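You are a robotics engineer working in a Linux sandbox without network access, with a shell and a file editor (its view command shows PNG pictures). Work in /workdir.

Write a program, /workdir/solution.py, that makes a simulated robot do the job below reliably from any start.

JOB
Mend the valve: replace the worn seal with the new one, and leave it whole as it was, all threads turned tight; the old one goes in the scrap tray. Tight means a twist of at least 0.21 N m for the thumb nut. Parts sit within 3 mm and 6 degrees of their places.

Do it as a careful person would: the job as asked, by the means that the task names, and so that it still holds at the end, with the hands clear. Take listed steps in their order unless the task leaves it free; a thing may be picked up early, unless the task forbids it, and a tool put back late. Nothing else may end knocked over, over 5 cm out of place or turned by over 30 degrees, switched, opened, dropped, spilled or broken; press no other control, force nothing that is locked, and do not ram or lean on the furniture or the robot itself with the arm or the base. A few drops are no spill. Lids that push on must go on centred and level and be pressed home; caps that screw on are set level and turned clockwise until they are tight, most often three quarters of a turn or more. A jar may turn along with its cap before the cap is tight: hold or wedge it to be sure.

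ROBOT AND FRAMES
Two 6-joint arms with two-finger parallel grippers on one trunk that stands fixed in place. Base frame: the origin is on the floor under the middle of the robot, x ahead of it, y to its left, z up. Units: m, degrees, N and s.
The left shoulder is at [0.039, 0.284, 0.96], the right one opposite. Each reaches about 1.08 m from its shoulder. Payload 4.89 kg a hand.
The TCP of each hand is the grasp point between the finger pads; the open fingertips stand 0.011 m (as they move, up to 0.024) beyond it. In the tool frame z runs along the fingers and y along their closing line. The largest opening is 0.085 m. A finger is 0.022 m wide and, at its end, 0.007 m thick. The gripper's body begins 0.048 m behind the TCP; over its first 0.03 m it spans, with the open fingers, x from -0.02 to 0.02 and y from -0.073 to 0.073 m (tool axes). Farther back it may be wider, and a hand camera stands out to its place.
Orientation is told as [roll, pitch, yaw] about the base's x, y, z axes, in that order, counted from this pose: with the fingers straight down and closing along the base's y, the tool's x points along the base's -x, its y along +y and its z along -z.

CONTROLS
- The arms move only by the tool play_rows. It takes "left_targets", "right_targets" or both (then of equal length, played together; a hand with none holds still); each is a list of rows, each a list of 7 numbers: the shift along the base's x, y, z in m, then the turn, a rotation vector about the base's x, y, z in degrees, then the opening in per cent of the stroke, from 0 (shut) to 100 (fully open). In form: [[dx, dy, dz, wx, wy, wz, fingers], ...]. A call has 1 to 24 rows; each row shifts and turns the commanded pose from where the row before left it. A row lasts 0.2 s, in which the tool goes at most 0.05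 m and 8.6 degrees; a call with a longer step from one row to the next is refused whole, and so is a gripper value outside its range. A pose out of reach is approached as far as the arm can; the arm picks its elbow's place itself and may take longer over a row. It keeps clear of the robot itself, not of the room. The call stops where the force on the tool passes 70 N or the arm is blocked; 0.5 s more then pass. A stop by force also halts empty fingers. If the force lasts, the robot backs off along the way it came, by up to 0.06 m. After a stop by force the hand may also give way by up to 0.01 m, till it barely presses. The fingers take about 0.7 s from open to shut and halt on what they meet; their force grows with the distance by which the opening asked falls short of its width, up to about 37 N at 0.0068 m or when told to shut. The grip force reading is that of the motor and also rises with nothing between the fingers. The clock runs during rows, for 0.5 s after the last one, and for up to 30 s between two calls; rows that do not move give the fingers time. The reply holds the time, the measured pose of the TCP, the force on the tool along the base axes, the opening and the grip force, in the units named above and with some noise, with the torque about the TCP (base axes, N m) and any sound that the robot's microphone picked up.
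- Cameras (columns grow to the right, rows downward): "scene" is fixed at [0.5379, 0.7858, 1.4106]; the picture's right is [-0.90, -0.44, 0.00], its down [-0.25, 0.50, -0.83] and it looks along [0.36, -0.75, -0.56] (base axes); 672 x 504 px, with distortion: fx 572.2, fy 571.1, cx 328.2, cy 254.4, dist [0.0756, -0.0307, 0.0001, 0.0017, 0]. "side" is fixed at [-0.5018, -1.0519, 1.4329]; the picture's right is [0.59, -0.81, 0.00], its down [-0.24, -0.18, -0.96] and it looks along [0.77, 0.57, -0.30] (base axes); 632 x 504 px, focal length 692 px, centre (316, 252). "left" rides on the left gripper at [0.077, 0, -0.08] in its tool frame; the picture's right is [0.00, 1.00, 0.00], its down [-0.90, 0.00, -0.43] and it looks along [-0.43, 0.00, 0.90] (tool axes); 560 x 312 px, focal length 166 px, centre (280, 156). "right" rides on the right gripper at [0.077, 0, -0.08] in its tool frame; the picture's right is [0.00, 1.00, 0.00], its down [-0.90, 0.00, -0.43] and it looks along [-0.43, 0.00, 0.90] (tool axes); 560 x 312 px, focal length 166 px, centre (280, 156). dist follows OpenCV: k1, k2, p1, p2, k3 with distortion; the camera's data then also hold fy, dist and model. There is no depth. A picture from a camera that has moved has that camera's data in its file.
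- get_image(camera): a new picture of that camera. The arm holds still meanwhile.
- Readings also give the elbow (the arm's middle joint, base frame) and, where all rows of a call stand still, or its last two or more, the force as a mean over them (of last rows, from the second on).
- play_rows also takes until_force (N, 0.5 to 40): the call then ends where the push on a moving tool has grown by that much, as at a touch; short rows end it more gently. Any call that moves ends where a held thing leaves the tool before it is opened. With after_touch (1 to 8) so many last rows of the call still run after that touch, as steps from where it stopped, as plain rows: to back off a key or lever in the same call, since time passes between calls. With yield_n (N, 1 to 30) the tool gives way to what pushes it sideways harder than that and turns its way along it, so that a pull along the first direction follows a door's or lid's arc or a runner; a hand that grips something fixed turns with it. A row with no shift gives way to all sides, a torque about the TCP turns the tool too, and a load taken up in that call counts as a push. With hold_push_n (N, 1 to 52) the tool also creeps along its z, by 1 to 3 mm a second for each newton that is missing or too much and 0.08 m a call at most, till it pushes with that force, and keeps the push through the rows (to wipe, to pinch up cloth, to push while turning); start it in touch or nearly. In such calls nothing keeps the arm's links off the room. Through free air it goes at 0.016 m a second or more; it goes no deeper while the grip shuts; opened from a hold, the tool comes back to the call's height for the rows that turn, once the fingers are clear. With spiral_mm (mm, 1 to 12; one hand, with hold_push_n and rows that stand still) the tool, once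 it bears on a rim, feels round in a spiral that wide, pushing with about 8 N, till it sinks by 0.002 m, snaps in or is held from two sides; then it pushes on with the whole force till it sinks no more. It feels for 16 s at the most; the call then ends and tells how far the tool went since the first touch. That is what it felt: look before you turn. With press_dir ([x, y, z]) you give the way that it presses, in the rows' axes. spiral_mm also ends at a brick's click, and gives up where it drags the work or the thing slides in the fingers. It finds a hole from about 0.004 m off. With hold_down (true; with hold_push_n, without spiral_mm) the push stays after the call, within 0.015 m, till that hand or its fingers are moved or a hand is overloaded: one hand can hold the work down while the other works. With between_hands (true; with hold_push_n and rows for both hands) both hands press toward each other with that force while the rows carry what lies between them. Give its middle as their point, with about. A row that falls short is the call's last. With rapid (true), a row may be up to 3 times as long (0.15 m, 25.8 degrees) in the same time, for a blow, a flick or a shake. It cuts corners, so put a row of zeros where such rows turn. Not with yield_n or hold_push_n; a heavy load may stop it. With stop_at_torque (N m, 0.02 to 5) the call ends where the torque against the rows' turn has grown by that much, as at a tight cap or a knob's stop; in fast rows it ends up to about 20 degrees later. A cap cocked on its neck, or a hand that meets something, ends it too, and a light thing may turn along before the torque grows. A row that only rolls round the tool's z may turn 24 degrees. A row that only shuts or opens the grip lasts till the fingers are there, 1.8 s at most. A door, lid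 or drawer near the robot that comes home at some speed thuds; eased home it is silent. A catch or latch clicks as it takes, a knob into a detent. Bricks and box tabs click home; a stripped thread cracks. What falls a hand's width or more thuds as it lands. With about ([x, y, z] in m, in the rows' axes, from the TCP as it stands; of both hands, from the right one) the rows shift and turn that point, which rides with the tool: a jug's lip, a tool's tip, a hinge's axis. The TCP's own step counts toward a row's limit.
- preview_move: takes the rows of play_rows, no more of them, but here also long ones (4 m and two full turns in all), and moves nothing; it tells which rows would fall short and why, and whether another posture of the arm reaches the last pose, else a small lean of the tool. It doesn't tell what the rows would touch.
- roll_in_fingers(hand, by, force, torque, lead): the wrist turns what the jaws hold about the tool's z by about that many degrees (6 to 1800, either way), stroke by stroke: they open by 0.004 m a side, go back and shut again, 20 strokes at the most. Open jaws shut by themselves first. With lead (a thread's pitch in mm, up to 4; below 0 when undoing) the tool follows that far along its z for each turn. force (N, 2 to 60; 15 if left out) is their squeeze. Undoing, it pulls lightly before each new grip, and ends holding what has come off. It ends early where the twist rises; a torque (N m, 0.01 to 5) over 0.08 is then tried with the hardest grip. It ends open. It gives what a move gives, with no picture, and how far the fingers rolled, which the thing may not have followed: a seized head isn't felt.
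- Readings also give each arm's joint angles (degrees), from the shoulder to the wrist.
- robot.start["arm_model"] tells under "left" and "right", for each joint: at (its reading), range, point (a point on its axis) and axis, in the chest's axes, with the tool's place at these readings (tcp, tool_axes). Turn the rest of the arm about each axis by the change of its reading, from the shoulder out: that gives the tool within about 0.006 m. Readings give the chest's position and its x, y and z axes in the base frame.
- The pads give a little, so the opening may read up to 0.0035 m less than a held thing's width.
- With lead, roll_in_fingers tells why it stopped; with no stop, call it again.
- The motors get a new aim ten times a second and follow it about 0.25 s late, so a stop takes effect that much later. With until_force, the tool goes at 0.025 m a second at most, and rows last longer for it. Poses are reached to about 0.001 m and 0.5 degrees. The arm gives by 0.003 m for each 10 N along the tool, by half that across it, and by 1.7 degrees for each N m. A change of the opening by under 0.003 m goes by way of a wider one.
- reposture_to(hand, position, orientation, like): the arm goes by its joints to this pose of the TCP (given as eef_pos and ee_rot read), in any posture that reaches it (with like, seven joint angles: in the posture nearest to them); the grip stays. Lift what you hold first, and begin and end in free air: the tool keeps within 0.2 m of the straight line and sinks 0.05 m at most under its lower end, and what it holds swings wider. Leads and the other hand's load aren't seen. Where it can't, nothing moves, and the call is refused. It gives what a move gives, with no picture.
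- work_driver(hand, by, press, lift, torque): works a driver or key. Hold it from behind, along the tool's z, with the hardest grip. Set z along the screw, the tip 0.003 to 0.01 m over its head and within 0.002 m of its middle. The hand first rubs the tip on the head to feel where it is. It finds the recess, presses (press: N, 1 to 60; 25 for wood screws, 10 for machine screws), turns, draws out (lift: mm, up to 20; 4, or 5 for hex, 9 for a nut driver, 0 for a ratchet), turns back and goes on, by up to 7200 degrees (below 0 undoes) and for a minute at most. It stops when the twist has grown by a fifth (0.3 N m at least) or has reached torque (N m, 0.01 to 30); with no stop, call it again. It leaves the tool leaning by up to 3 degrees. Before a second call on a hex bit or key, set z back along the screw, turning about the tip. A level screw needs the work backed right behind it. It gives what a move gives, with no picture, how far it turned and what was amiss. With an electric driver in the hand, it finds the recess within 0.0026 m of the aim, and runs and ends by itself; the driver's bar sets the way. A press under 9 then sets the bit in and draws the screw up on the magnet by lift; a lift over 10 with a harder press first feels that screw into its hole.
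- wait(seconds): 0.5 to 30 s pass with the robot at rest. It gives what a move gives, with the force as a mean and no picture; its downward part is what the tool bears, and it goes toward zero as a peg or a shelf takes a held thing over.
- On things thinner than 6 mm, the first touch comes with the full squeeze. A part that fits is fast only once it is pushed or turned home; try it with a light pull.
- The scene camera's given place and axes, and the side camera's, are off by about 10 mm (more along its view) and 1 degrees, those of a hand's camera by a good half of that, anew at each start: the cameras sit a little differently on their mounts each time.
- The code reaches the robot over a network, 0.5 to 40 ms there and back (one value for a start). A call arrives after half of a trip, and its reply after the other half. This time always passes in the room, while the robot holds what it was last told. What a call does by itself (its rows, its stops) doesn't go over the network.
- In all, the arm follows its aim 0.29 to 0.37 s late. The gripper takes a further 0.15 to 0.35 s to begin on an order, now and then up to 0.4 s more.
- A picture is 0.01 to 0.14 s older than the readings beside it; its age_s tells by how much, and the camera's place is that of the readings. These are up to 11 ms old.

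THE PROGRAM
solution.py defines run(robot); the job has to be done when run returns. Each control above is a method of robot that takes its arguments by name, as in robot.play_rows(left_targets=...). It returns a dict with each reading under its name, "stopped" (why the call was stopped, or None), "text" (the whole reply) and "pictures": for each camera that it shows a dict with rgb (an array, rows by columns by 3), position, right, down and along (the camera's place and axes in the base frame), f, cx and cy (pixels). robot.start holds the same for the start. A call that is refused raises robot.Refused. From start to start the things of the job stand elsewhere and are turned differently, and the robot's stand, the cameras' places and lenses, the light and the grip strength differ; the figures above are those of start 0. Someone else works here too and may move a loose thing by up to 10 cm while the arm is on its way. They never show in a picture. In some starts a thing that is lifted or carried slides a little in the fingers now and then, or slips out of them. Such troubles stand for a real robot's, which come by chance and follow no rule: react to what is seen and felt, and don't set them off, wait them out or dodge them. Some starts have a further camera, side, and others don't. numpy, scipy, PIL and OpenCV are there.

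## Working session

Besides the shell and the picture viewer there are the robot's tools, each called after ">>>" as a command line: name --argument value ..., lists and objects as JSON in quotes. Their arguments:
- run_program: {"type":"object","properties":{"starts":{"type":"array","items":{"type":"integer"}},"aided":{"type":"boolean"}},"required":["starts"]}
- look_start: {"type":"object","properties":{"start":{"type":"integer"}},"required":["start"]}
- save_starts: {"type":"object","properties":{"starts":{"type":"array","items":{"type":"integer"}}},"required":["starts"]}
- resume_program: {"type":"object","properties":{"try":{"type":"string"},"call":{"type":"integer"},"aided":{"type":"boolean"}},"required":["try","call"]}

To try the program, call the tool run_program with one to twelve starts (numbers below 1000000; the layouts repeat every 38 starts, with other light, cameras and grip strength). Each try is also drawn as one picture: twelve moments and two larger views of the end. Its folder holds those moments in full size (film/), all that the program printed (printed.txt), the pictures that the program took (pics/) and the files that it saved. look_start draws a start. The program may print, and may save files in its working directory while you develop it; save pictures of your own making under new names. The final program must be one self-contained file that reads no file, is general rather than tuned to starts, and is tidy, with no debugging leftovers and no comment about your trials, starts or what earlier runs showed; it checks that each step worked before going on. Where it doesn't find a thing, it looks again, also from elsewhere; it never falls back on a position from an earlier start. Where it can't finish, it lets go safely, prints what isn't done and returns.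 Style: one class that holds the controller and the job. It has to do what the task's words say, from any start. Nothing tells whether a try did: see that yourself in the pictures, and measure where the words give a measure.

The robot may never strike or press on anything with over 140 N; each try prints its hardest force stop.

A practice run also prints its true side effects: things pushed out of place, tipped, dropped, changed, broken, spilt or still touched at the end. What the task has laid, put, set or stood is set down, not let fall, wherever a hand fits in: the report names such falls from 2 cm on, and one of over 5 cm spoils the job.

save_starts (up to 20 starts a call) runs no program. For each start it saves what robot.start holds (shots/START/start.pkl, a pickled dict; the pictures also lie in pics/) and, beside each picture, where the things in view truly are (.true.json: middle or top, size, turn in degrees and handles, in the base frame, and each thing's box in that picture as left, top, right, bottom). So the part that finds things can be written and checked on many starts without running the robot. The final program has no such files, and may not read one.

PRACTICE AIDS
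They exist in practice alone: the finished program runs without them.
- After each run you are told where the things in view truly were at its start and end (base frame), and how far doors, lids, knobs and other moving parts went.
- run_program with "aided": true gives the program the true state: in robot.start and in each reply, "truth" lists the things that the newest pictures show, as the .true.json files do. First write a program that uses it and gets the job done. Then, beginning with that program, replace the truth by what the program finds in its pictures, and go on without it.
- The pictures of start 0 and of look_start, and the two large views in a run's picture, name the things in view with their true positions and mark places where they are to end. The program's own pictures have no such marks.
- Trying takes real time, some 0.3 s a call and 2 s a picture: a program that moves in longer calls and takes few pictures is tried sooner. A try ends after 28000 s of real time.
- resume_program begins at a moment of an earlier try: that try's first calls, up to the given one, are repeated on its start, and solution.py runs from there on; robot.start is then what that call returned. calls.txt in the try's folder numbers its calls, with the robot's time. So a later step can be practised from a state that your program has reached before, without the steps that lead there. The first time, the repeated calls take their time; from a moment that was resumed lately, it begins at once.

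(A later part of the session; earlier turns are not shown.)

View /workdir/m_scene0.png

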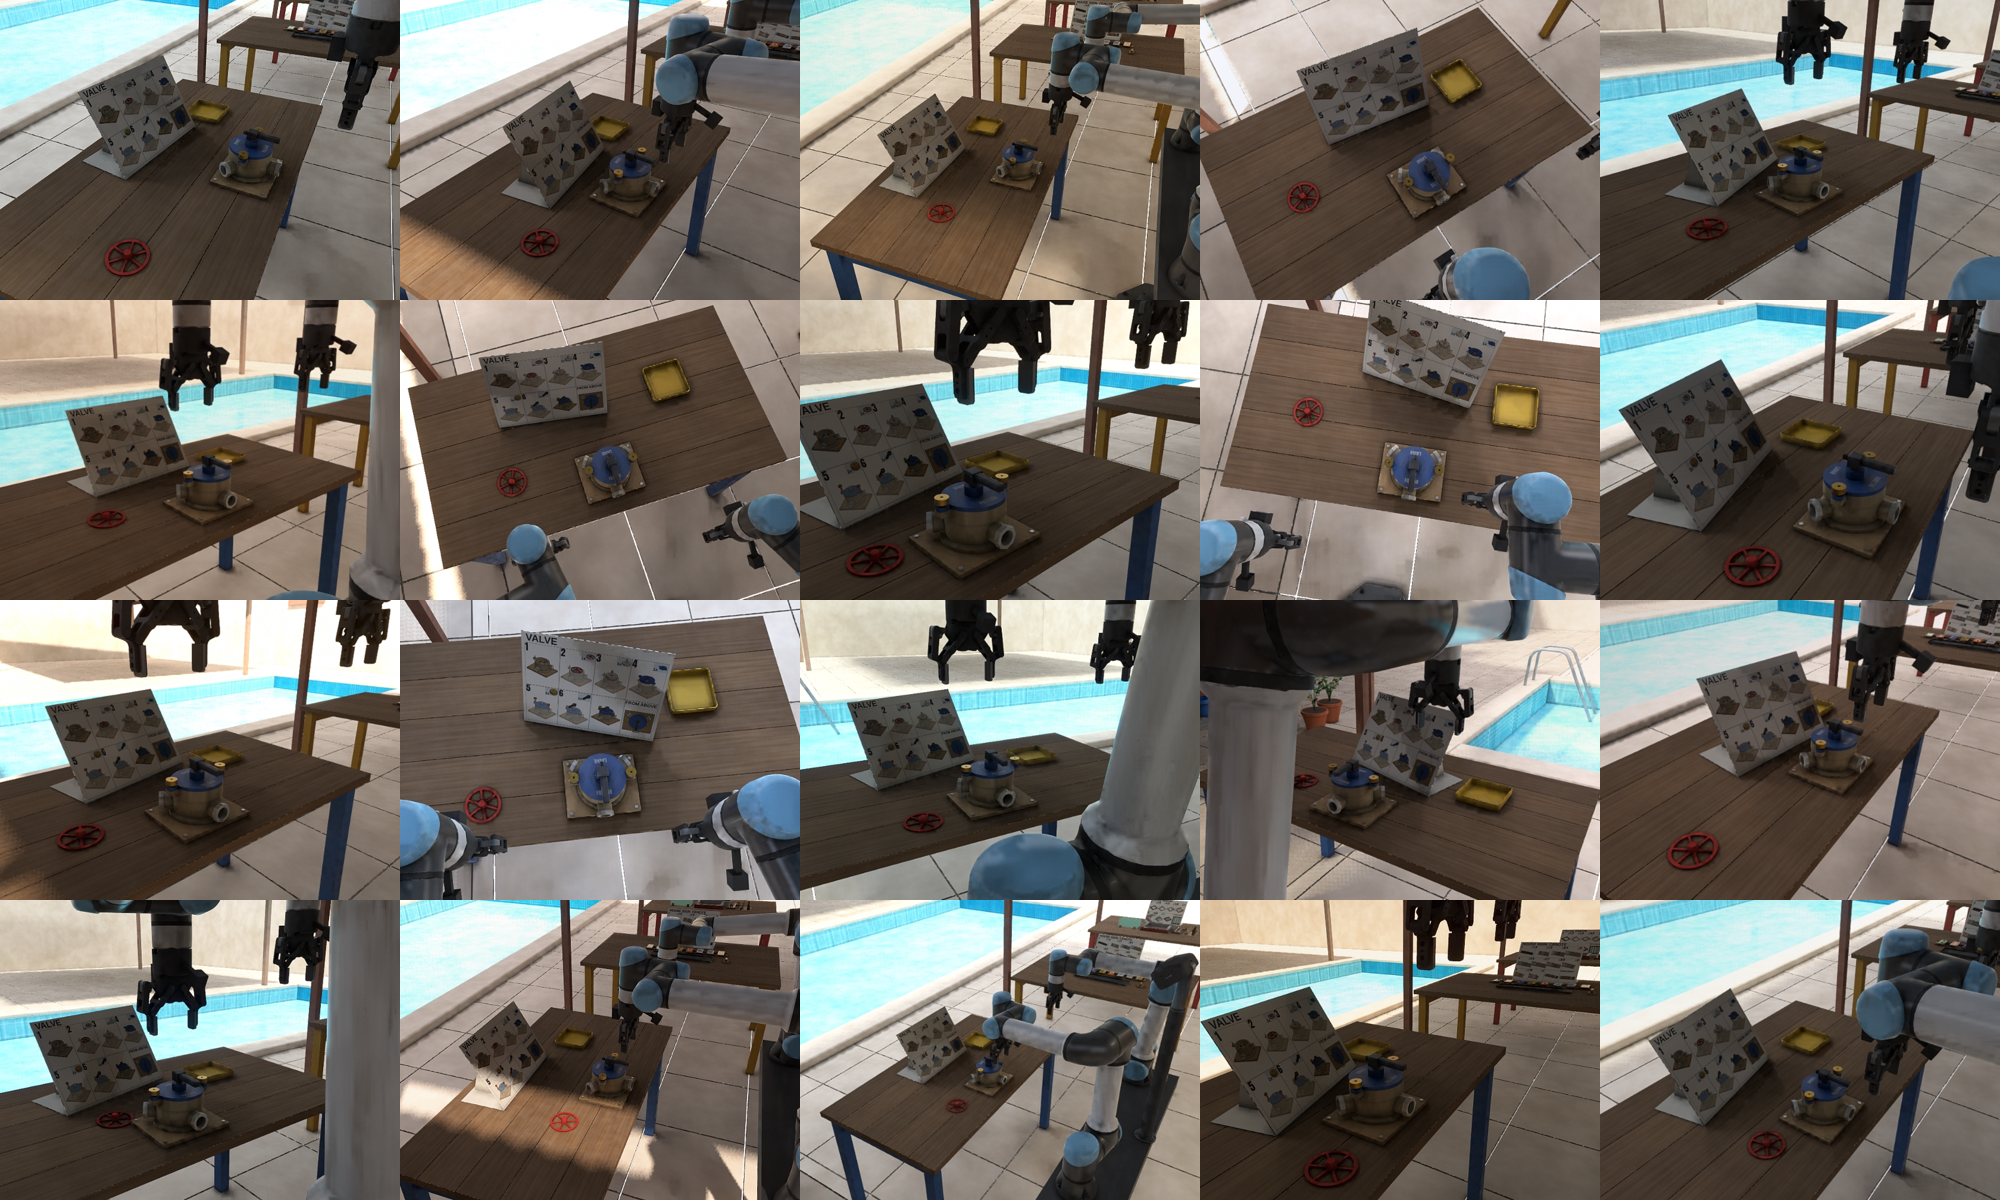

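```bash
cd /workdir; python3 - <<'E'
from PIL import Image
im=Image.open('shots/11/pics/000_scene.png').crop((190,40,480,250)).resize((1450,1050),Image.LANCZOS); im.save('v1.png')
import numpy as np
im=Image.open('shots/7/pics/000_scene.png').crop((0,120,420,490)).resize((1470,1295),Image.LANCZOS)
a=np.array(im)/255.; Image.fromarray((a**0.6*255).astype('uint8')).save('v2.png')
E
```

```text
(no output)
```

View /workdir/v1.png

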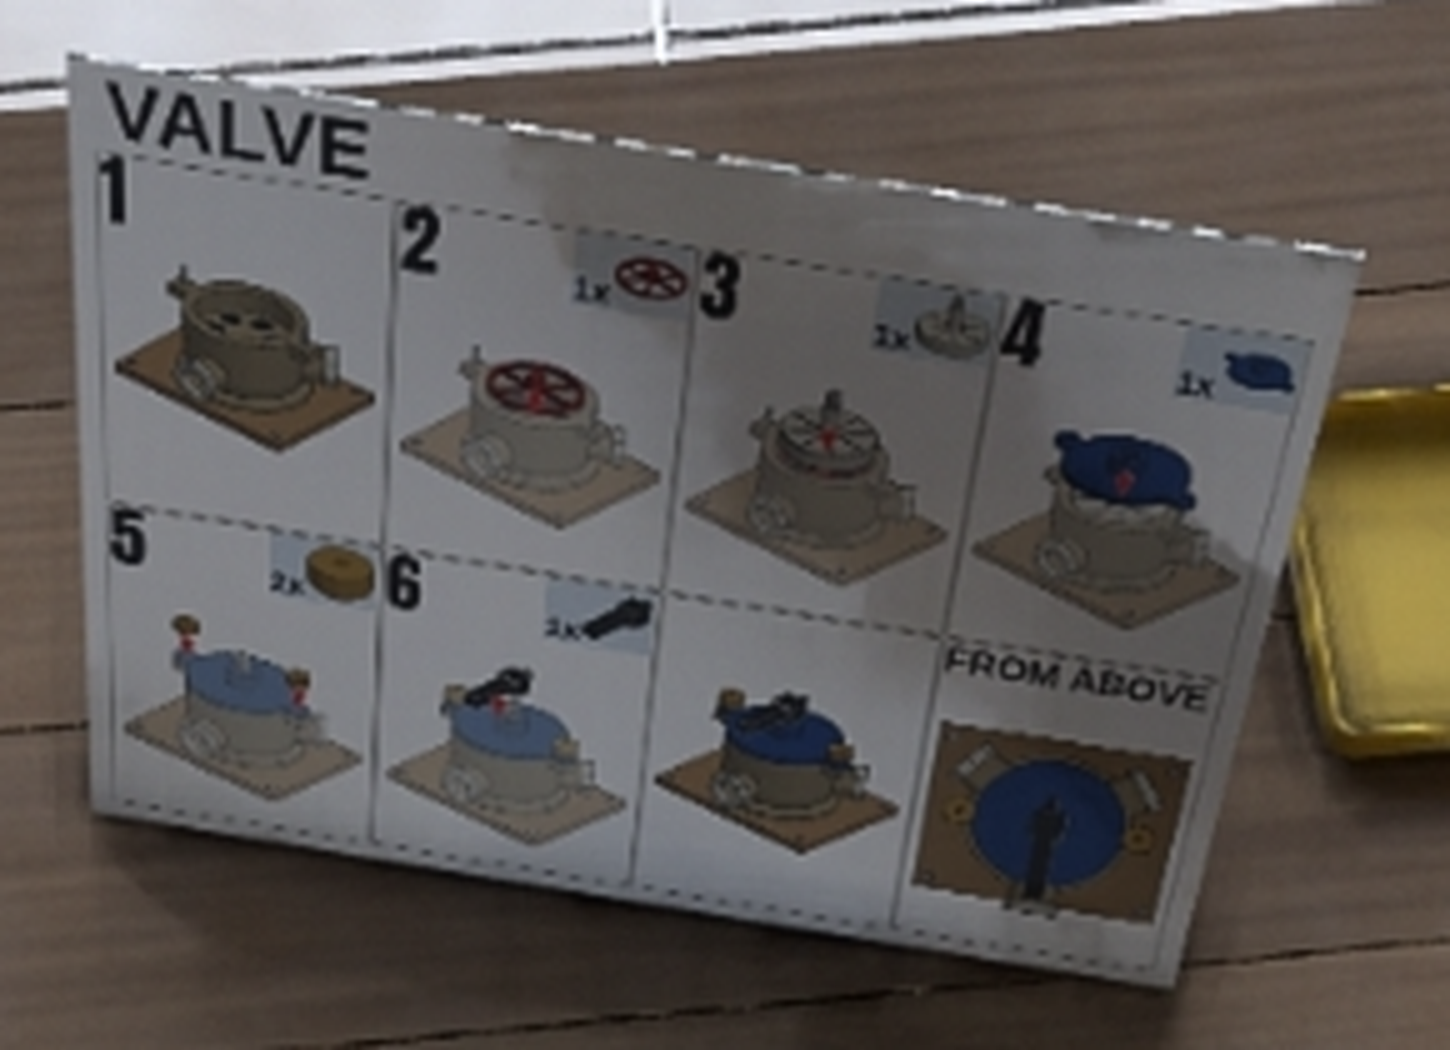

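View /workdir/v2.png

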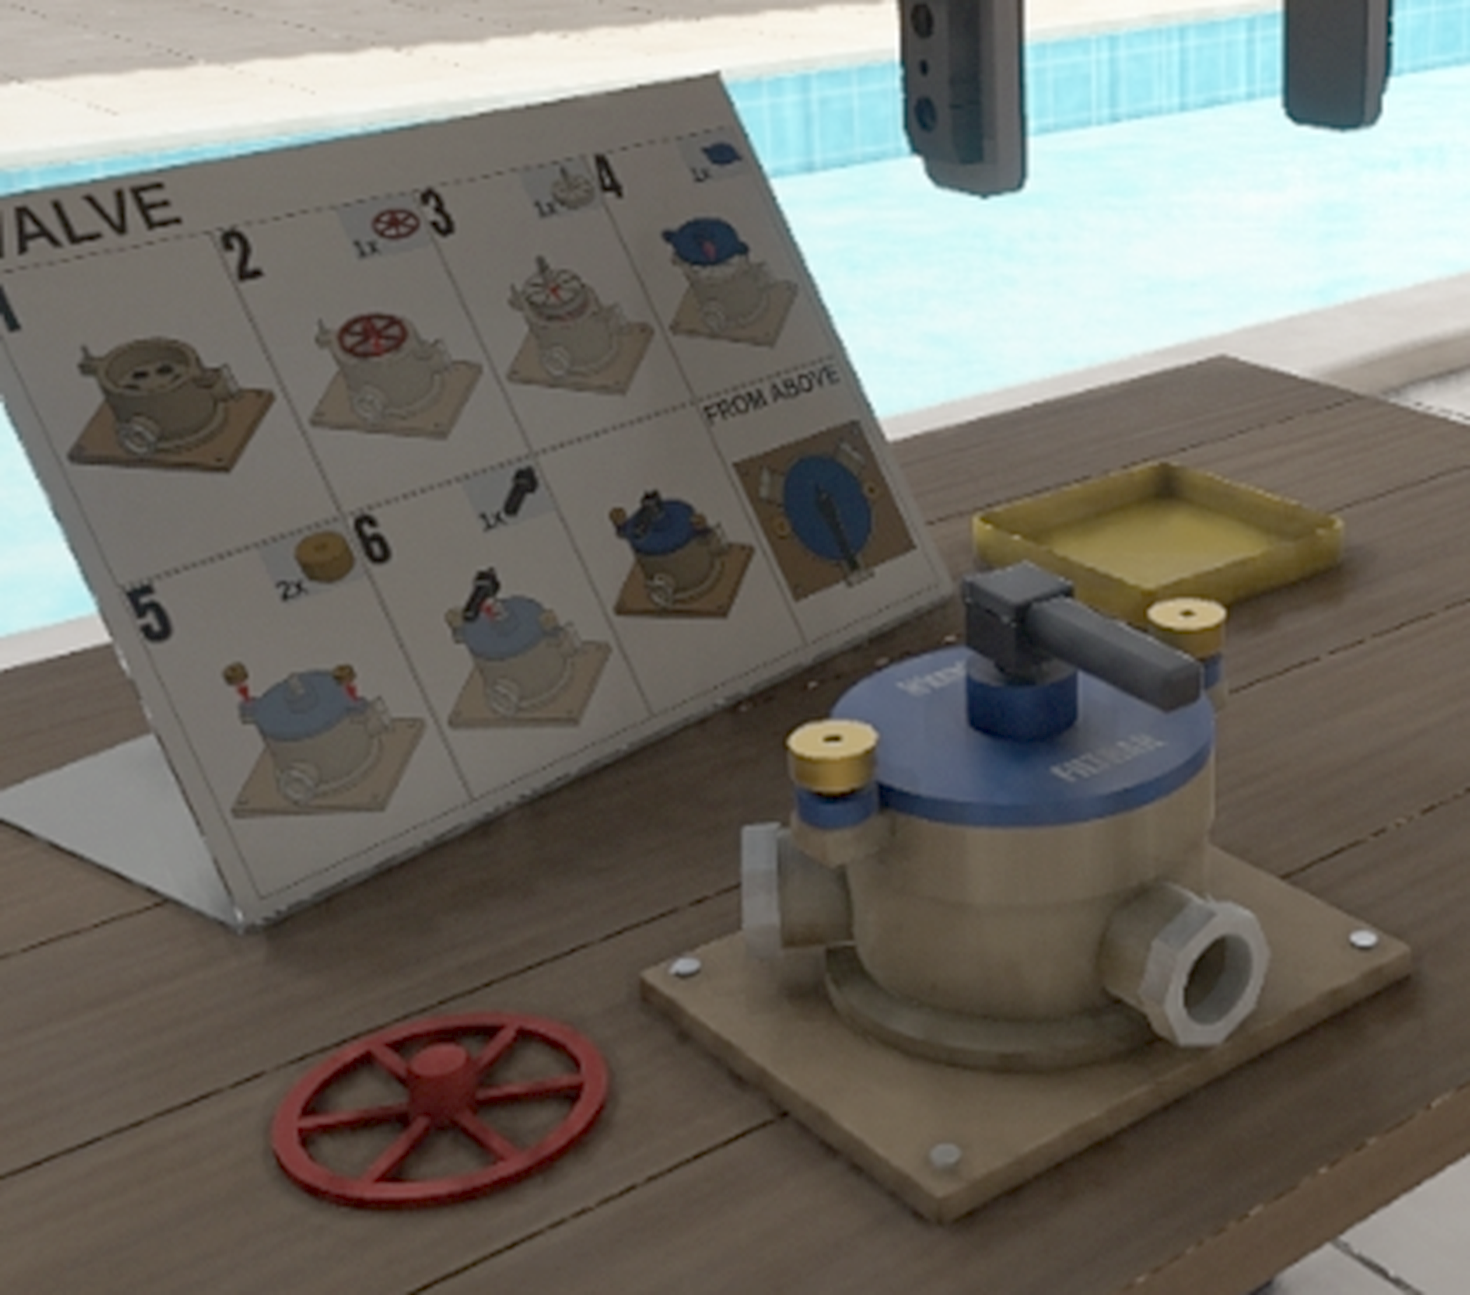

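```bash
mkdir -p /workdir/dev; cd /workdir; cat > dev/base.py <<'E'
import numpy as np, pickle, json
from scipy.spatial.transform import Rotation as Rot
R0=np.diag([-1.,1.,-1.])
def ori(yaw=0,tilt=0,roll=0):
    return Rot.from_euler('z',yaw,degrees=True).as_matrix()@Rot.from_euler('y',-tilt,degrees=True).as_matrix()@Rot.from_euler('z',roll,degrees=True).as_matrix()@R0
class D:
    def __init__(s,robot):
        s.r=robot; s.last=robot.start; s.op={h:min(100,robot.start[h+'_opening']/0.085*100) for h in('left','right')}; s.n=0; s.log=[]
        for h in s.op:
            if robot.start[h+'_grasp_force']>8: s.op[h]=0
    def pose(s,h):
        return np.array(s.last[h+'_eef_pos']),Rot.from_euler('xyz',s.last[h+'_ee_rot'],degrees=True).as_matrix()@R0
    def show(s,h,tag=''):
        l=s.last
        print(tag,'t',l['time'],l[h+'_eef_pos'],l[h+'_ee_rot'],'F',l[h+'_force'],'T',l[h+'_torque'],'op',l[h+'_opening'],l[h+'_grasp_force'],'stop',l['stopped'],s.extra())
    def extra(s):
        return [x for x in s.last['text'].split('\n') if not x.startswith(('left_','right_','chest','time'))]
    def rows(s,h,rows,**k):
        s.last=s.r.play_rows(**{h+'_targets':[[float(v) for v in r] for r in rows]},**k); return s.last
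    def move(s,h,p=None,R=None,op=None,step=0.04,astep=8,tag=None,**k):
        if op is not None: s.op[h]=op
        p0,Q=s.pose(h)
        d=np.zeros(3) if p is None else np.array(p)-p0
        w=np.zeros(3) if R is None else Rot.from_matrix(R@Q.T).as_rotvec(degrees=True)
        n=max(1,int(np.ceil(max(np.linalg.norm(d)/step,np.linalg.norm(w)/astep))))
        rows=[[*(d/n),*(w/n),s.op[h]]]*n
        for i in range(0,n,24):
            s.rows(h,rows[i:i+24],**k)
            if s.last['stopped']: break
        if tag is not None: s.show(h,tag)
    def go(s,h,p,R=None,**k):
        tag=k.pop('tag',None)
        s.move(h,p,R,**k)
        if np.linalg.norm(s.pose(h)[0]-p)>0.0007: s.move(h,p,R)
        if tag is not None: s.show(h,tag)
    def by(s,h,d,**k): s.move(h,s.pose(h)[0]+np.array(d),**k)
    def grip(s,h,op,tag='grip'):
        s.op[h]=op; s.rows(h,[[0,0,0,0,0,0,op]]); s.rows(h,[[0,0,0,0,0,0,op]]*3); s.show(h,tag)
    def pic(s,cam,name):
        r=s.r.get_image(camera=cam); s.last={**s.last,**r}
        pickle.dump(r,open(f'{name}.pkl','wb'))
        return r
    def truth(s,names=None):
        for t in s.last.get('truth',[]):
            if names is None or t['name'] in names: print('   ',{k:v for k,v in t.items() if k!='box'})
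E
cat > dev/e1.py <<'E'
def run(robot):
    d=D(robot); h='right'
    print(robot.start.get('truth'))
    V=np.array([0.75,-0.1,0])
    d.go('left',[0.5,0.4,1.15],tag='park')
    d.move(h,V+[0,0,1.0],ori(0),tag='a')
    d.go(h,V+[0,0,1.0],ori(0),tag='a2')
    r=d.pic(h,'a0'); print(r.keys()); print(r['text'])
    d.go(h,V+[0.02,0,0.94],ori(0),tag='b'); d.pic(h,'a1')
    d.go(h,V+[0,0,0.94],ori(90),tag='c'); d.pic(h,'a2')
    d.go(h,V+[0,0,0.94],ori(-90),tag='d'); d.pic(h,'a3')
    d.go(h,V+[0,0,0.94],ori(0),op=55,tag='e')
    d.go(h,V+[0,0,0.898],ori(0),tag='f',step=0.01)
    d.grip(h,0); d.pic(h,'a4')
    for i in range(8):
        d.by(h,[0,0,0.003],tag='pull')
    d.by(h,[0,0,0.04],tag='up')
    d.pic(h,'a5'); d.truth(); d.pic('scene','a6'); d.truth()
    d.go(h,V+[-0.08,-0.22,0.96],tag='over')
    d.go(h,V+[-0.08,-0.22,0.80],tag='over')
    d.by(h,[0,0,-0.05],until_force=4,step=0.004,tag='down')
    d.grip(h,55); d.pic(h,'a7'); d.truth()
    d.by(h,[0,0,0.06],tag='up'); d.pic(h,'a8'); d.truth()
    d.by(h,[0,0,0.14],tag='up')
    d.go(h,V+[0.0,0,0.94],ori(0),op=100,tag='b'); d.pic(h,'a9'); d.truth()
E
cat dev/base.py dev/e1.py > solution.py
```

```text
(no output)
```

>>> run_program --starts '[0]' --aided true

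```text
start 0: the program ran to its end; ended at 46 s after 47 calls; force stops 0; side effects: none; picture: runs/003_start0/film.png
truly, at the start (base frame, m): new seal middle [0.906, 0.36, 0.75], turned 47.0 degrees; valve cover middle [0.75, -0.1, 0.854], turned -90.0 degrees; valve handle middle [0.722, -0.1, 0.886], turned -90.0 degrees; thumb nut middle [0.75, -0.02, 0.857], turned -90.0 degrees; thumb nut middle [0.75, -0.18, 0.857], turned -90.0 degrees; scrap tray top [1.04, -0.43, 0.744], turned -90.0 degrees
truly, at the end (base frame, m): new seal middle [0.906, 0.36, 0.75], turned 47.0 degrees; valve cover middle [0.75, -0.1, 0.854], turned -90.0 degrees; valve handle middle [0.722, -0.1, 0.886], turned -90.0 degrees; thumb nut middle [0.75, -0.02, 0.857], turned -90.0 degrees; thumb nut middle [0.75, -0.18, 0.857], turned -90.0 degrees; scrap tray top [1.04, -0.43, 0.744], turned -90.0 degrees
e': [0.14, 0.14], 'yaw': -90.0}
    {'name': 'leaflet', 'centre': [1.156, -0.106, 0.873], 'size': [0.42, 0.193, 0.265], 'yaw': -96.0, 'tilt': 0, 'foot_top_z': [0.74, 1.005]}
up t 42.5 [0.7232, -0.1541, 0.9725] [1.9, 0.1, -172.8] F [-0.1, 0.8, -0.3] T [0.0, 0.01, 0.03] op 0.0472 0.2 stop None ["right joints allow a turn about the tool's z of: [350.0, 0.0]"]
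    {'name': 'new seal', 'centre': [0.906, 0.36, 0.75], 'size': [0.106, 0.106, 0.02], 'yaw': 47.0, 'tilt': 0, 'foot_top_z': [0.74, 0.76]}
    {'name': 'valve cover', 'centre': [0.75, -0.1, 0.854], 'size': [0.187, 0.136, 0.029], 'yaw': -90.0, 'tilt': 0, 'foot_top_z': [0.84, 0.869]}
    {'name': 'valve handle', 'centre': [0.722, -0.1, 0.886], 'size': [0.028, 0.115, 0.026], 'yaw': -90.0, 'tilt': 2, 'foot_top_z': [0.871, 0.902]}
    {'name': 'thumb nut', 'centre': [0.75, -0.02, 0.857], 'size': [0.029, 0.029, 0.017], 'yaw': -90.0, 'tilt': 0, 'foot_top_z': [0.849, 0.866]}
    {'name': 'thumb nut', 'centre': [0.75, -0.18, 0.857], 'size': [0.029, 0.029, 0.017], 'yaw': -90.0, 'tilt': 0, 'foot_top_z': [0.849, 0.866]}
    {'name': 'scrap tray', 'top': [1.04, -0.43, 0.744], 'size': [0.14, 0.14], 'yaw': -90.0}
up t 43.9 [0.7229, -0.1535, 1.1122] [1.9, 0.1, -172.8] F [-0.7, -0.9, 0.7] T [-0.01, 0.0, -0.03] op 0.0472 0.0 stop None ["right joints allow a turn about the tool's z of: [350.0, 0.0]"]
b t 46.2 [0.7228, -0.1511, 1.1114] [2.4, 0.3, -172.8] F [0.1, 0.2, 0.6] T [-0.03, 0.0, 0.01] op 0.0852 0.0 stop None ['right hand out of reach, approached as far as the arm can: row 1 (row 1: joint 6 at its end (1 is at the shoulder); short by 0.008 m and 8.0 degrees)', "right joints allow a turn about the tool's z of: [350.0, 0.0]"]
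    {'name': 'new seal', 'centre': [0.906, 0.36, 0.75], 'size': [0.106, 0.106, 0.02], 'yaw': 47.0, 'tilt': 0, 'foot_top_z': [0.74, 0.76]}
    {'name': 'valve cover', 'centre': [0.75, -0.1, 0.854], 'size': [0.187, 0.136, 0.029], 'yaw': -90.0, 'tilt': 0, 'foot_top_z': [0.84, 0.869]}
    {'name': 'valve handle', 'centre': [0.722, -0.1, 0.886], 'size': [0.028, 0.115, 0.026], 'yaw': -90.0, 'tilt': 2, 'foot_top_z': [0.871, 0.902]}
    {'name': 'thumb nut', 'centre': [0.75, -0.02, 0.857], 'size': [0.029, 0.029, 0.017], 'yaw': -90.0, 'tilt': 0, 'foot_top_z': [0.849, 0.866]}
    {'name': 'thumb nut', 'centre': [0.75, -0.18, 0.857], 'size': [0.029, 0.029, 0.017], 'yaw': -90.0, 'tilt': 0, 'foot_top_z': [0.849, 0.866]}
    {'name': 'scrap tray', 'top': [1.04, -0.43, 0.744], 'size': [0.14, 0.14], 'yaw': -90.0}
```

```bash
cd /workdir; ls runs/003_start0 runs/003_start0/*/ | head -70; grep -v "^    " runs/003_start0/printed.txt | cut -c1-330 | head -34; cat runs/003_start0/calls.txt | head -8
```

```text
runs/003_start0:
a0.pkl
a1.pkl
a2.pkl
a3.pkl
a4.pkl
a5.pkl
a6.pkl
a7.pkl
a8.pkl
a9.pkl
calls.txt
film
film.png
pics
printed.txt
solution.py

runs/003_start0/film/:
00_0s.png
01_6s.png
02_13s.png
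03_13s.png
04_18s.png
05_23s.png
06_29s.png
07_32s.png
08_39s.png
09_39s.png
10_44s.png
11_46s.png

runs/003_start0/pics/:
000_left.json
000_left.png
000_right.json
000_right.png
000_scene.json
000_scene.png
000_side.json
000_side.png
007_right.json
007_right.png
010_right.json
010_right.png
014_right.json
014_right.png
018_right.json
018_right.png
026_right.json
026_right.png
037_right.json
037_right.png
038_scene.json
038_scene.png
047_right.json
047_right.png
049_right.json
049_right.png
054_right.json
054_right.png
[{'name': 'new seal', 'centre': [0.906, 0.36, 0.75], 'size': [0.106, 0.106, 0.02], 'yaw': 47.0, 'tilt': 0, 'foot_top_z': [0.74, 0.76]}, {'name': 'valve cover', 'centre': [0.75, -0.1, 0.854], 'size': [0.187, 0.136, 0.029], 'yaw': -90.0, 'tilt': 0, 'foot_top_z': [0.84, 0.869]}, {'name': 'valve handle', 'centre': [0.722, -0.1, 0.88
park t 2.5 [0.5004, 0.4006, 1.1492] [0.0, 0.0, -0.1] F [-0.3, 0.3, -0.7] T [0.05, -0.03, 0.01] op 0.0852 0.1 stop None ["left joints allow a turn about the tool's z of: [160.0, -190.0]"]
a t 5.5 [0.7501, -0.1026, 0.9999] [0.0, 0.0, -0.1] F [0.2, -0.7, 0.4] T [-0.02, 0.01, -0.02] op 0.0852 0.0 stop None ["right joints allow a turn about the tool's z of: [160.0, -190.0]"]
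a2 t 8.0 [0.7505, -0.0993, 0.9998] [0.0, 0.0, 0.0] F [0.5, -0.2, -0.2] T [0.03, -0.03, -0.01] op 0.0852 0.1 stop None ["right joints allow a turn about the tool's z of: [160.0, -190.0]"]
dict_keys(['stopped', 'text', 'taken', 'truth', 'pictures'])
taken
b t 9.8 [0.7695, -0.0995, 0.9396] [0.0, 0.0, 0.0] F [0.2, 0.7, -0.9] T [0.01, -0.03, 0.03] op 0.0852 0.0 stop None ["right joints allow a turn about the tool's z of: [160.0, -190.0]"]
c t 13.7 [0.75, -0.0997, 0.9411] [0.0, -0.1, 90.2] F [0.1, -0.1, 0.2] T [0.02, 0.03, 0.01] op 0.0852 0.0 stop None ["right joints allow a turn about the tool's z of: [250.0, -100.0]"]
d t 17.9 [0.749, -0.0966, 0.9407] [0.3, 0.2, -169.8] F [0.1, 0.0, 0.2] T [0.01, 0.01, -0.03] op 0.0852 0.0 stop None ['right hand out of reach, approached as far as the arm can: row 1 (row 1: joint 6 at its end (1 is at the shoulder); short by 0.001 m and 8.0 degrees)', "right joints allow a turn about the tool's z of: [350.0, 0
e t 20.2 [0.7488, -0.0957, 0.9408] [0.3, 0.2, -169.3] F [0.2, 0.0, -0.2] T [0.03, 0.01, -0.01] op 0.0471 0.1 stop None ['right hand out of reach, approached as far as the arm can: row 1 (row 1: joint 6 at its end (1 is at the shoulder); short by 0.001 m and 8.0 degrees)', "right joints allow a turn about the tool's z of: [350.0,
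f t 21.8 [0.7477, -0.0938, 0.9409] [0.8, 0.3, -169.3] F [0.4, 0.1, -0.4] T [-0.02, -0.04, -0.01] op 0.0471 0.0 stop None ['right hand out of reach, approached as far as the arm can: row 1 (row 1: joint 6 at its end (1 is at the shoulder); short by 0.002 m and 8.0 degrees)', "right joints allow a turn about the tool's z of: [350.
grip t 24.6 [0.7478, -0.0938, 0.9408] [0.8, 0.3, -169.3] F [0.8, 0.4, -0.5] T [0.04, 0.01, 0.0] op 0.0 29.6 stop None ["right joints allow a turn about the tool's z of: [350.0, 0.0]"]
pull t 25.5 [0.7479, -0.094, 0.944] [0.8, 0.3, -169.3] F [0.0, 0.2, -0.2] T [0.03, 0.0, -0.02] op 0.0 29.9 stop None ["right joints allow a turn about the tool's z of: [350.0, 0.0]"]
pull t 26.3 [0.7478, -0.094, 0.9459] [0.8, 0.3, -169.3] F [-0.3, 0.6, -0.6] T [0.01, 0.03, -0.02] op 0.0 30.2 stop None ["right joints allow a turn about the tool's z of: [350.0, 0.0]"]
pull t 27.1 [0.748, -0.0939, 0.9493] [0.8, 0.3, -169.3] F [0.3, -0.7, 0.4] T [-0.01, -0.03, 0.0] op 0.0 29.4 stop None ["right joints allow a turn about the tool's z of: [350.0, 0.0]"]
pull t 27.9 [0.7474, -0.093, 0.9522] [0.8, 0.3, -169.3] F [0.0, -0.2, -0.4] T [0.0, 0.01, -0.01] op 0.0 30.0 stop None ["right joints allow a turn about the tool's z of: [350.0, 0.0]"]
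pull t 28.7 [0.7479, -0.0936, 0.9552] [0.8, 0.3, -169.3] F [-0.2, -0.6, 0.2] T [0.02, 0.01, 0.0] op 0.0 30.2 stop None ["right joints allow a turn about the tool's z of: [350.0, 0.0]"]
pull t 29.6 [0.7477, -0.0938, 0.9583] [0.8, 0.3, -169.3] F [-0.4, -1.0, -0.6] T [-0.02, 0.05, -0.02] op 0.0 29.5 stop None ["right joints allow a turn about the tool's z of: [350.0, 0.0]"]
pull t 30.4 [0.7478, -0.0937, 0.9611] [0.8, 0.3, -169.3] F [-0.6, -0.9, -0.2] T [0.01, 0.0, -0.01] op 0.0 30.1 stop None ["right joints allow a turn about the tool's z of: [350.0, 0.0]"]
pull t 31.2 [0.7478, -0.0937, 0.9645] [0.8, 0.3, -169.3] F [-0.3, -0.3, -0.1] T [-0.01, -0.02, -0.03] op 0.0 29.5 stop None ["right joints allow a turn about the tool's z of: [350.0, 0.0]"]
up t 32.0 [0.7465, -0.0923, 1.0039] [0.8, 0.3, -169.3] F [0.6, -0.6, -1.2] T [0.02, 0.01, -0.01] op 0.0 29.5 stop None ["right joints allow a turn about the tool's z of: [350.0, 0.0]"]
over t 33.8 [0.7344, -0.1223, 0.9982] [1.2, 0.4, -170.8] F [0.5, -0.4, 0.4] T [0.0, -0.01, -0.01] op 0.0 29.5 stop None ['right hand out of reach, approached as far as the arm can: row 1 (row 1: joint 6 at its end (1 is at the shoulder); short by 0.026 m and 1.0 degrees)', "right joints allow a turn about the tool's z of: [350.0
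over t 35.4 [0.7226, -0.154, 0.962] [1.8, 0.1, -172.8] F [-0.8, 1.1, 0.9] T [0.03, -0.01, -0.02] op 0.0 29.8 stop None ['right hand out of reach, approached as far as the arm can: row 1 (row 1: joint 6 at its end (1 is at the shoulder); short by 0.011 m and 1.0 degrees)', "right joints allow a turn about the tool's z of: [350.0,
down t 38.6 [0.7234, -0.1546, 0.9121] [1.9, 0.1, -172.8] F [-0.2, 0.2, 0.3] T [0.02, -0.01, 0.03] op 0.0 29.9 stop None ["right joints allow a turn about the tool's z of: [350.0, 0.0]"]
grip t 41.5 [0.7235, -0.1546, 0.9121] [1.9, 0.1, -172.8] F [0.8, 0.1, 0.0] T [0.0, 0.0, 0.01] op 0.0472 0.1 stop None ["right joints allow a turn about the tool's z of: [350.0, 0.0]"]
up t 42.5 [0.7232, -0.1541, 0.9725] [1.9, 0.1, -172.8] F [-0.1, 0.8, -0.3] T [0.0, 0.01, 0.03] op 0.0472 0.2 stop None ["right joints allow a turn about the tool's z of: [350.0, 0.0]"]
up t 43.9 [0.7229, -0.1535, 1.1122] [1.9, 0.1, -172.8] F [-0.7, -0.9, 0.7] T [-0.01, 0.0, -0.03] op 0.0472 0.0 stop None ["right joints allow a turn about the tool's z of: [350.0, 0.0]"]
b t 46.2 [0.7228, -0.1511, 1.1114] [2.4, 0.3, -172.8] F [0.1, 0.2, 0.6] T [-0.03, 0.0, 0.01] op 0.0852 0.0 stop None ['right hand out of reach, approached as far as the arm can: row 1 (row 1: joint 6 at its end (1 is at the shoulder); short by 0.008 m and 8.0 degrees)', "right joints allow a turn about the tool's z of: [350.0, 0
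1 1.6 s play_rows
2 2.5 s play_rows
3 5.5 s play_rows
4 7.2 s play_rows
5 8.0 s play_rows
6 8.0 s get_image
7 9.0 s play_rows
8 9.8 s play_rows
```

```bash
cd /workdir; python3 - <<'E'
s=open('dev/base.py').read()
s=s.replace("""        w=np.zeros(3) if R is None else Rot.from_matrix(R@Q.T).as_rotvec(degrees=True)
""","""        w=np.zeros(3) if R is None else Rot.from_matrix(R@Q.T).as_rotvec(degrees=True)
        if np.linalg.norm(w)>120:
            s.move(h,p0+d/2,ori(0),step=step); return s.move(h,p,R,step=step,tag=tag,**k)
""")
s=s.replace("if not x.startswith(('left_','right_','chest','time'))]","if not x.startswith(('left_','right_','chest','time')) and 'joints allow' not in x]")
s=s.replace("print('   ',{k:v for k,v in t.items() if k!='box'})","print('   ',t['name'],t.get('centre'),t.get('size'),t.get('yaw'),t.get('tilt'),t.get('foot_top_z'))")
open('dev/base.py','w').write(s)
s=open('dev/e1.py').read()
s=s.replace("    print(robot.start.get('truth'))\n","").replace("d.truth()","d.truth(['valve handle','valve rotor'])")
open('dev/e1.py','w').write(s)
E
cat dev/base.py dev/e1.py > solution.py
cat > dev/mont.py <<'E'
import sys,pickle,numpy as np,cv2
# mont.py out cols scale gamma files...
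out,cols,sc,g=sys.argv[1],int(sys.argv[2]),float(sys.argv[3]),float(sys.argv[4])
ims=[]
for f in sys.argv[5:]:
    crop=None
    if ':' in f: f,c=f.split(':'); crop=[int(v) for v in c.split(',')]
    if f.endswith('.pkl'): im=list(pickle.load(open(f,'rb'))['pictures'].values())[0]['rgb']
    else: im=cv2.imread(f)[:,:,::-1]
    if crop: im=im[crop[1]:crop[3],crop[0]:crop[2]]
    im=cv2.resize(np.ascontiguousarray(im),None,fx=sc,fy=sc,interpolation=cv2.INTER_CUBIC)
    im=((im/255.)**g*255).astype('uint8')
    cv2.putText(im,f.split('/')[-1],(4,14),0,0.5,(0,255,0),1)
    ims.append(im)
H=max(i.shape[0] for i in ims);W=max(i.shape[1] for i in ims)
rows=(len(ims)+cols-1)//cols
M=np.zeros((H*rows,W*cols,3),'uint8')
for k,i in enumerate(ims): M[k//cols*H:k//cols*H+i.shape[0],k%cols*W:k%cols*W+i.shape[1]]=i
cv2.imwrite(out,M[:,:,::-1])
E
```

```text
(no output)
```

>>> run_program --starts '[0]' --aided true

```text
start 0: the program ran to its end; ended at 51 s after 47 calls; force stops 0; side effects: none; picture: runs/004_start0/film.png
truly, at the start (base frame, m): new seal middle [0.906, 0.36, 0.75], turned 47.0 degrees; valve cover middle [0.75, -0.1, 0.854], turned -90.0 degrees; valve handle middle [0.722, -0.1, 0.886], turned -90.0 degrees; thumb nut middle [0.75, -0.02, 0.857], turned -90.0 degrees; thumb nut middle [0.75, -0.18, 0.857], turned -90.0 degrees; scrap tray top [1.04, -0.43, 0.744], turned -90.0 degrees
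truly, at the end (base frame, m): new seal middle [0.906, 0.36, 0.75], turned 47.0 degrees; valve rotor middle [0.75, -0.1, 0.855], turned -90.0 degrees; valve cover middle [0.75, -0.1, 0.854], turned -90.0 degrees; valve handle middle [0.64, -0.32, 0.751], turned -90.0 degrees; thumb nut middle [0.75, -0.02, 0.857], turned -90.0 degrees; thumb nut middle [0.75, -0.18, 0.857], turned -90.0 degrees; scrap tray top [1.04, -0.43, 0.744], turned -90.0 degrees; leaflet middle [1.156, -0.106, 0.873], turned -96.0 degrees
7502, -0.1002, 0.9125] [0.1, 0.0, 0.1] F [0.5, -0.6, -0.9] T [-0.02, -0.02, -0.02] op 0.0279 36.2 stop None []
pull t 32.3 [0.7501, -0.1001, 0.9167] [0.1, 0.0, 0.1] F [-0.6, 0.1, -0.3] T [0.01, -0.04, -0.03] op 0.0279 36.3 stop None []
pull t 33.1 [0.7503, -0.1002, 0.919] [0.1, 0.0, 0.1] F [-0.5, -0.4, -0.3] T [-0.01, 0.01, -0.01] op 0.0279 36.6 stop None []
pull t 33.9 [0.7502, -0.1001, 0.9224] [0.1, 0.0, 0.1] F [0.5, -0.4, 0.3] T [-0.02, -0.04, 0.01] op 0.0279 37.0 stop None []
up t 34.9 [0.75, -0.1, 0.9616] [0.1, 0.1, 0.1] F [-0.6, -1.0, -0.7] T [0.03, -0.01, -0.01] op 0.0279 36.5 stop None []
    valve handle [0.722, -0.1, 0.951] [0.028, 0.115, 0.026] -90.0 2 [0.935, 0.966]
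    valve rotor [0.75, -0.1, 0.855] [0.104, 0.104, 0.075] -90.0 0 [0.817, 0.892]
    valve handle [0.722, -0.1, 0.951] [0.028, 0.115, 0.026] -90.0 2 [0.936, 0.966]
over t 37.6 [0.67, -0.3205, 0.9595] [0.1, 0.0, 0.1] F [0.2, -0.2, -0.1] T [0.01, 0.0, 0.01] op 0.0279 36.5 stop None []
over t 39.9 [0.6704, -0.3193, 0.7997] [0.1, 0.0, 0.1] F [0.4, 0.1, -1.0] T [0.0, -0.02, -0.02] op 0.0279 36.7 stop None []
down t 42.7 [0.6699, -0.3202, 0.7639] [0.1, 0.0, 0.1] F [0.6, 0.1, 1.7] T [0.0, 0.0, 0.01] op 0.0279 36.4 stop stopped in row 12 (right hand): the force on the tool changed by as much as was asked; the commanded pose now lies on the row's line, as far along as the tool got ["stopped in row 12 (right hand): the force on the tool changed by as much as was asked; the commanded pose now lies on the row's line, as far along as the tool got"]
grip t 45.4 [0.6699, -0.3202, 0.7639] [0.1, 0.0, 0.1] F [0.8, 0.1, 0.0] T [0.0, 0.0, 0.01] op 0.0465 0.1 stop None []
    valve rotor [0.75, -0.1, 0.855] [0.104, 0.104, 0.075] -90.0 0 [0.817, 0.892]
    valve handle [0.64, -0.32, 0.751] [0.028, 0.115, 0.026] -90.0 8 [0.73, 0.772]
up t 46.4 [0.6696, -0.3196, 0.8238] [0.1, 0.0, 0.1] F [-0.5, 0.7, -0.5] T [0.01, -0.02, 0.03] op 0.0465 0.2 stop None []
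    valve rotor [0.75, -0.1, 0.855] [0.104, 0.104, 0.075] -90.0 0 [0.817, 0.892]
    valve handle [0.64, -0.32, 0.751] [0.028, 0.115, 0.026] -90.0 8 [0.73, 0.772]
up t 47.8 [0.6701, -0.3189, 0.9632] [0.1, 0.0, 0.1] F [-0.8, -0.9, 0.7] T [-0.01, -0.01, -0.03] op 0.0465 0.0 stop None []
b t 50.8 [0.75, -0.0997, 0.94] [-0.1, 0.2, 0.1] F [0.3, -0.3, 0.4] T [0.0, 0.0, -0.02] op 0.0848 0.1 stop None []
    valve rotor [0.75, -0.1, 0.855] [0.104, 0.104, 0.075] -90.0 0 [0.817, 0.892]
    valve handle [0.64, -0.32, 0.751] [0.028, 0.115, 0.026] -90.0 8 [0.73, 0.772]
```

```bash
cd /workdir; R=runs/004_start0; head -16 $R/printed.txt | cut -c1-160; python3 dev/mont.py v1.png 3 1.8 0.8 $R/a{0,1,2,3,4,5,7,8,9}.pkl:100,0,460,312
```

```text
park t 2.5 [0.5012, 0.4004, 1.149] [0.0, 0.0, -0.1] F [-0.2, 0.3, -0.8] T [0.05, -0.02, 0.01] op 0.0852 0.1 stop None []
a t 4.7 [0.7497, -0.101, 0.9994] [-0.1, 0.1, 0.0] F [0.2, -0.6, 0.8] T [-0.03, 0.0, -0.02] op 0.0852 0.0 stop None []
a2 t 5.5 [0.7501, -0.1005, 0.9998] [0.0, 0.0, -0.1] F [0.5, 0.7, 0.6] T [0.02, 0.02, 0.02] op 0.0852 0.0 stop None []
dict_keys(['stopped', 'text', 'taken', 'truth', 'pictures'])
taken
b t 7.3 [0.7694, -0.0995, 0.9401] [0.0, 0.0, 0.0] F [0.7, 0.0, -0.6] T [0.01, 0.01, 0.01] op 0.0852 0.1 stop None []
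c t 11.2 [0.7498, -0.0996, 0.9395] [0.3, 0.2, 90.2] F [-0.2, 0.0, -0.5] T [-0.03, 0.0, -0.02] op 0.0852 0.0 stop None []
d t 18.1 [0.7494, -0.0994, 0.9407] [0.3, 0.0, -89.7] F [-0.2, 0.0, -0.7] T [0.02, 0.01, 0.01] op 0.0852 0.0 stop None []
e t 21.9 [0.7505, -0.1001, 0.9402] [-0.5, 0.1, 0.1] F [0.0, -1.4, 0.4] T [-0.03, -0.02, 0.0] op 0.0473 0.1 stop None []
f t 24.4 [0.7503, -0.1002, 0.8976] [0.1, 0.0, 0.1] F [0.6, 0.2, 0.8] T [0.01, 0.02, -0.02] op 0.0473 0.1 stop None []
grip t 27.4 [0.7503, -0.1001, 0.8976] [0.1, 0.0, 0.1] F [0.6, 0.1, 0.4] T [-0.03, -0.01, 0.0] op 0.0279 36.9 stop None []
pull t 28.2 [0.75, -0.0999, 0.9004] [0.1, 0.0, 0.1] F [-0.8, 0.1, -0.7] T [0.02, -0.03, 0.01] op 0.0279 37.2 stop None []
pull t 29.0 [0.75, -0.1001, 0.9038] [0.1, 0.0, 0.1] F [-0.1, 0.6, -0.1] T [-0.03, 0.01, -0.01] op 0.0279 36.3 stop None []
pull t 29.8 [0.7501, -0.1001, 0.9065] [0.1, 0.0, 0.1] F [0.0, 0.4, -0.4] T [-0.01, -0.03, 0.0] op 0.0279 37.0 stop None []
pull t 30.7 [0.7502, -0.1002, 0.9106] [0.1, 0.0, 0.1] F [-0.1, 0.0, 0.0] T [-0.01, -0.03, -0.01] op 0.0279 36.5 stop None []
pull t 31.5 [0.7502, -0.1002, 0.9125] [0.1, 0.0, 0.1] F [0.5, -0.6, -0.9] T [-0.02, -0.02, -0.02] op 0.0279 36.2 stop None []
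```

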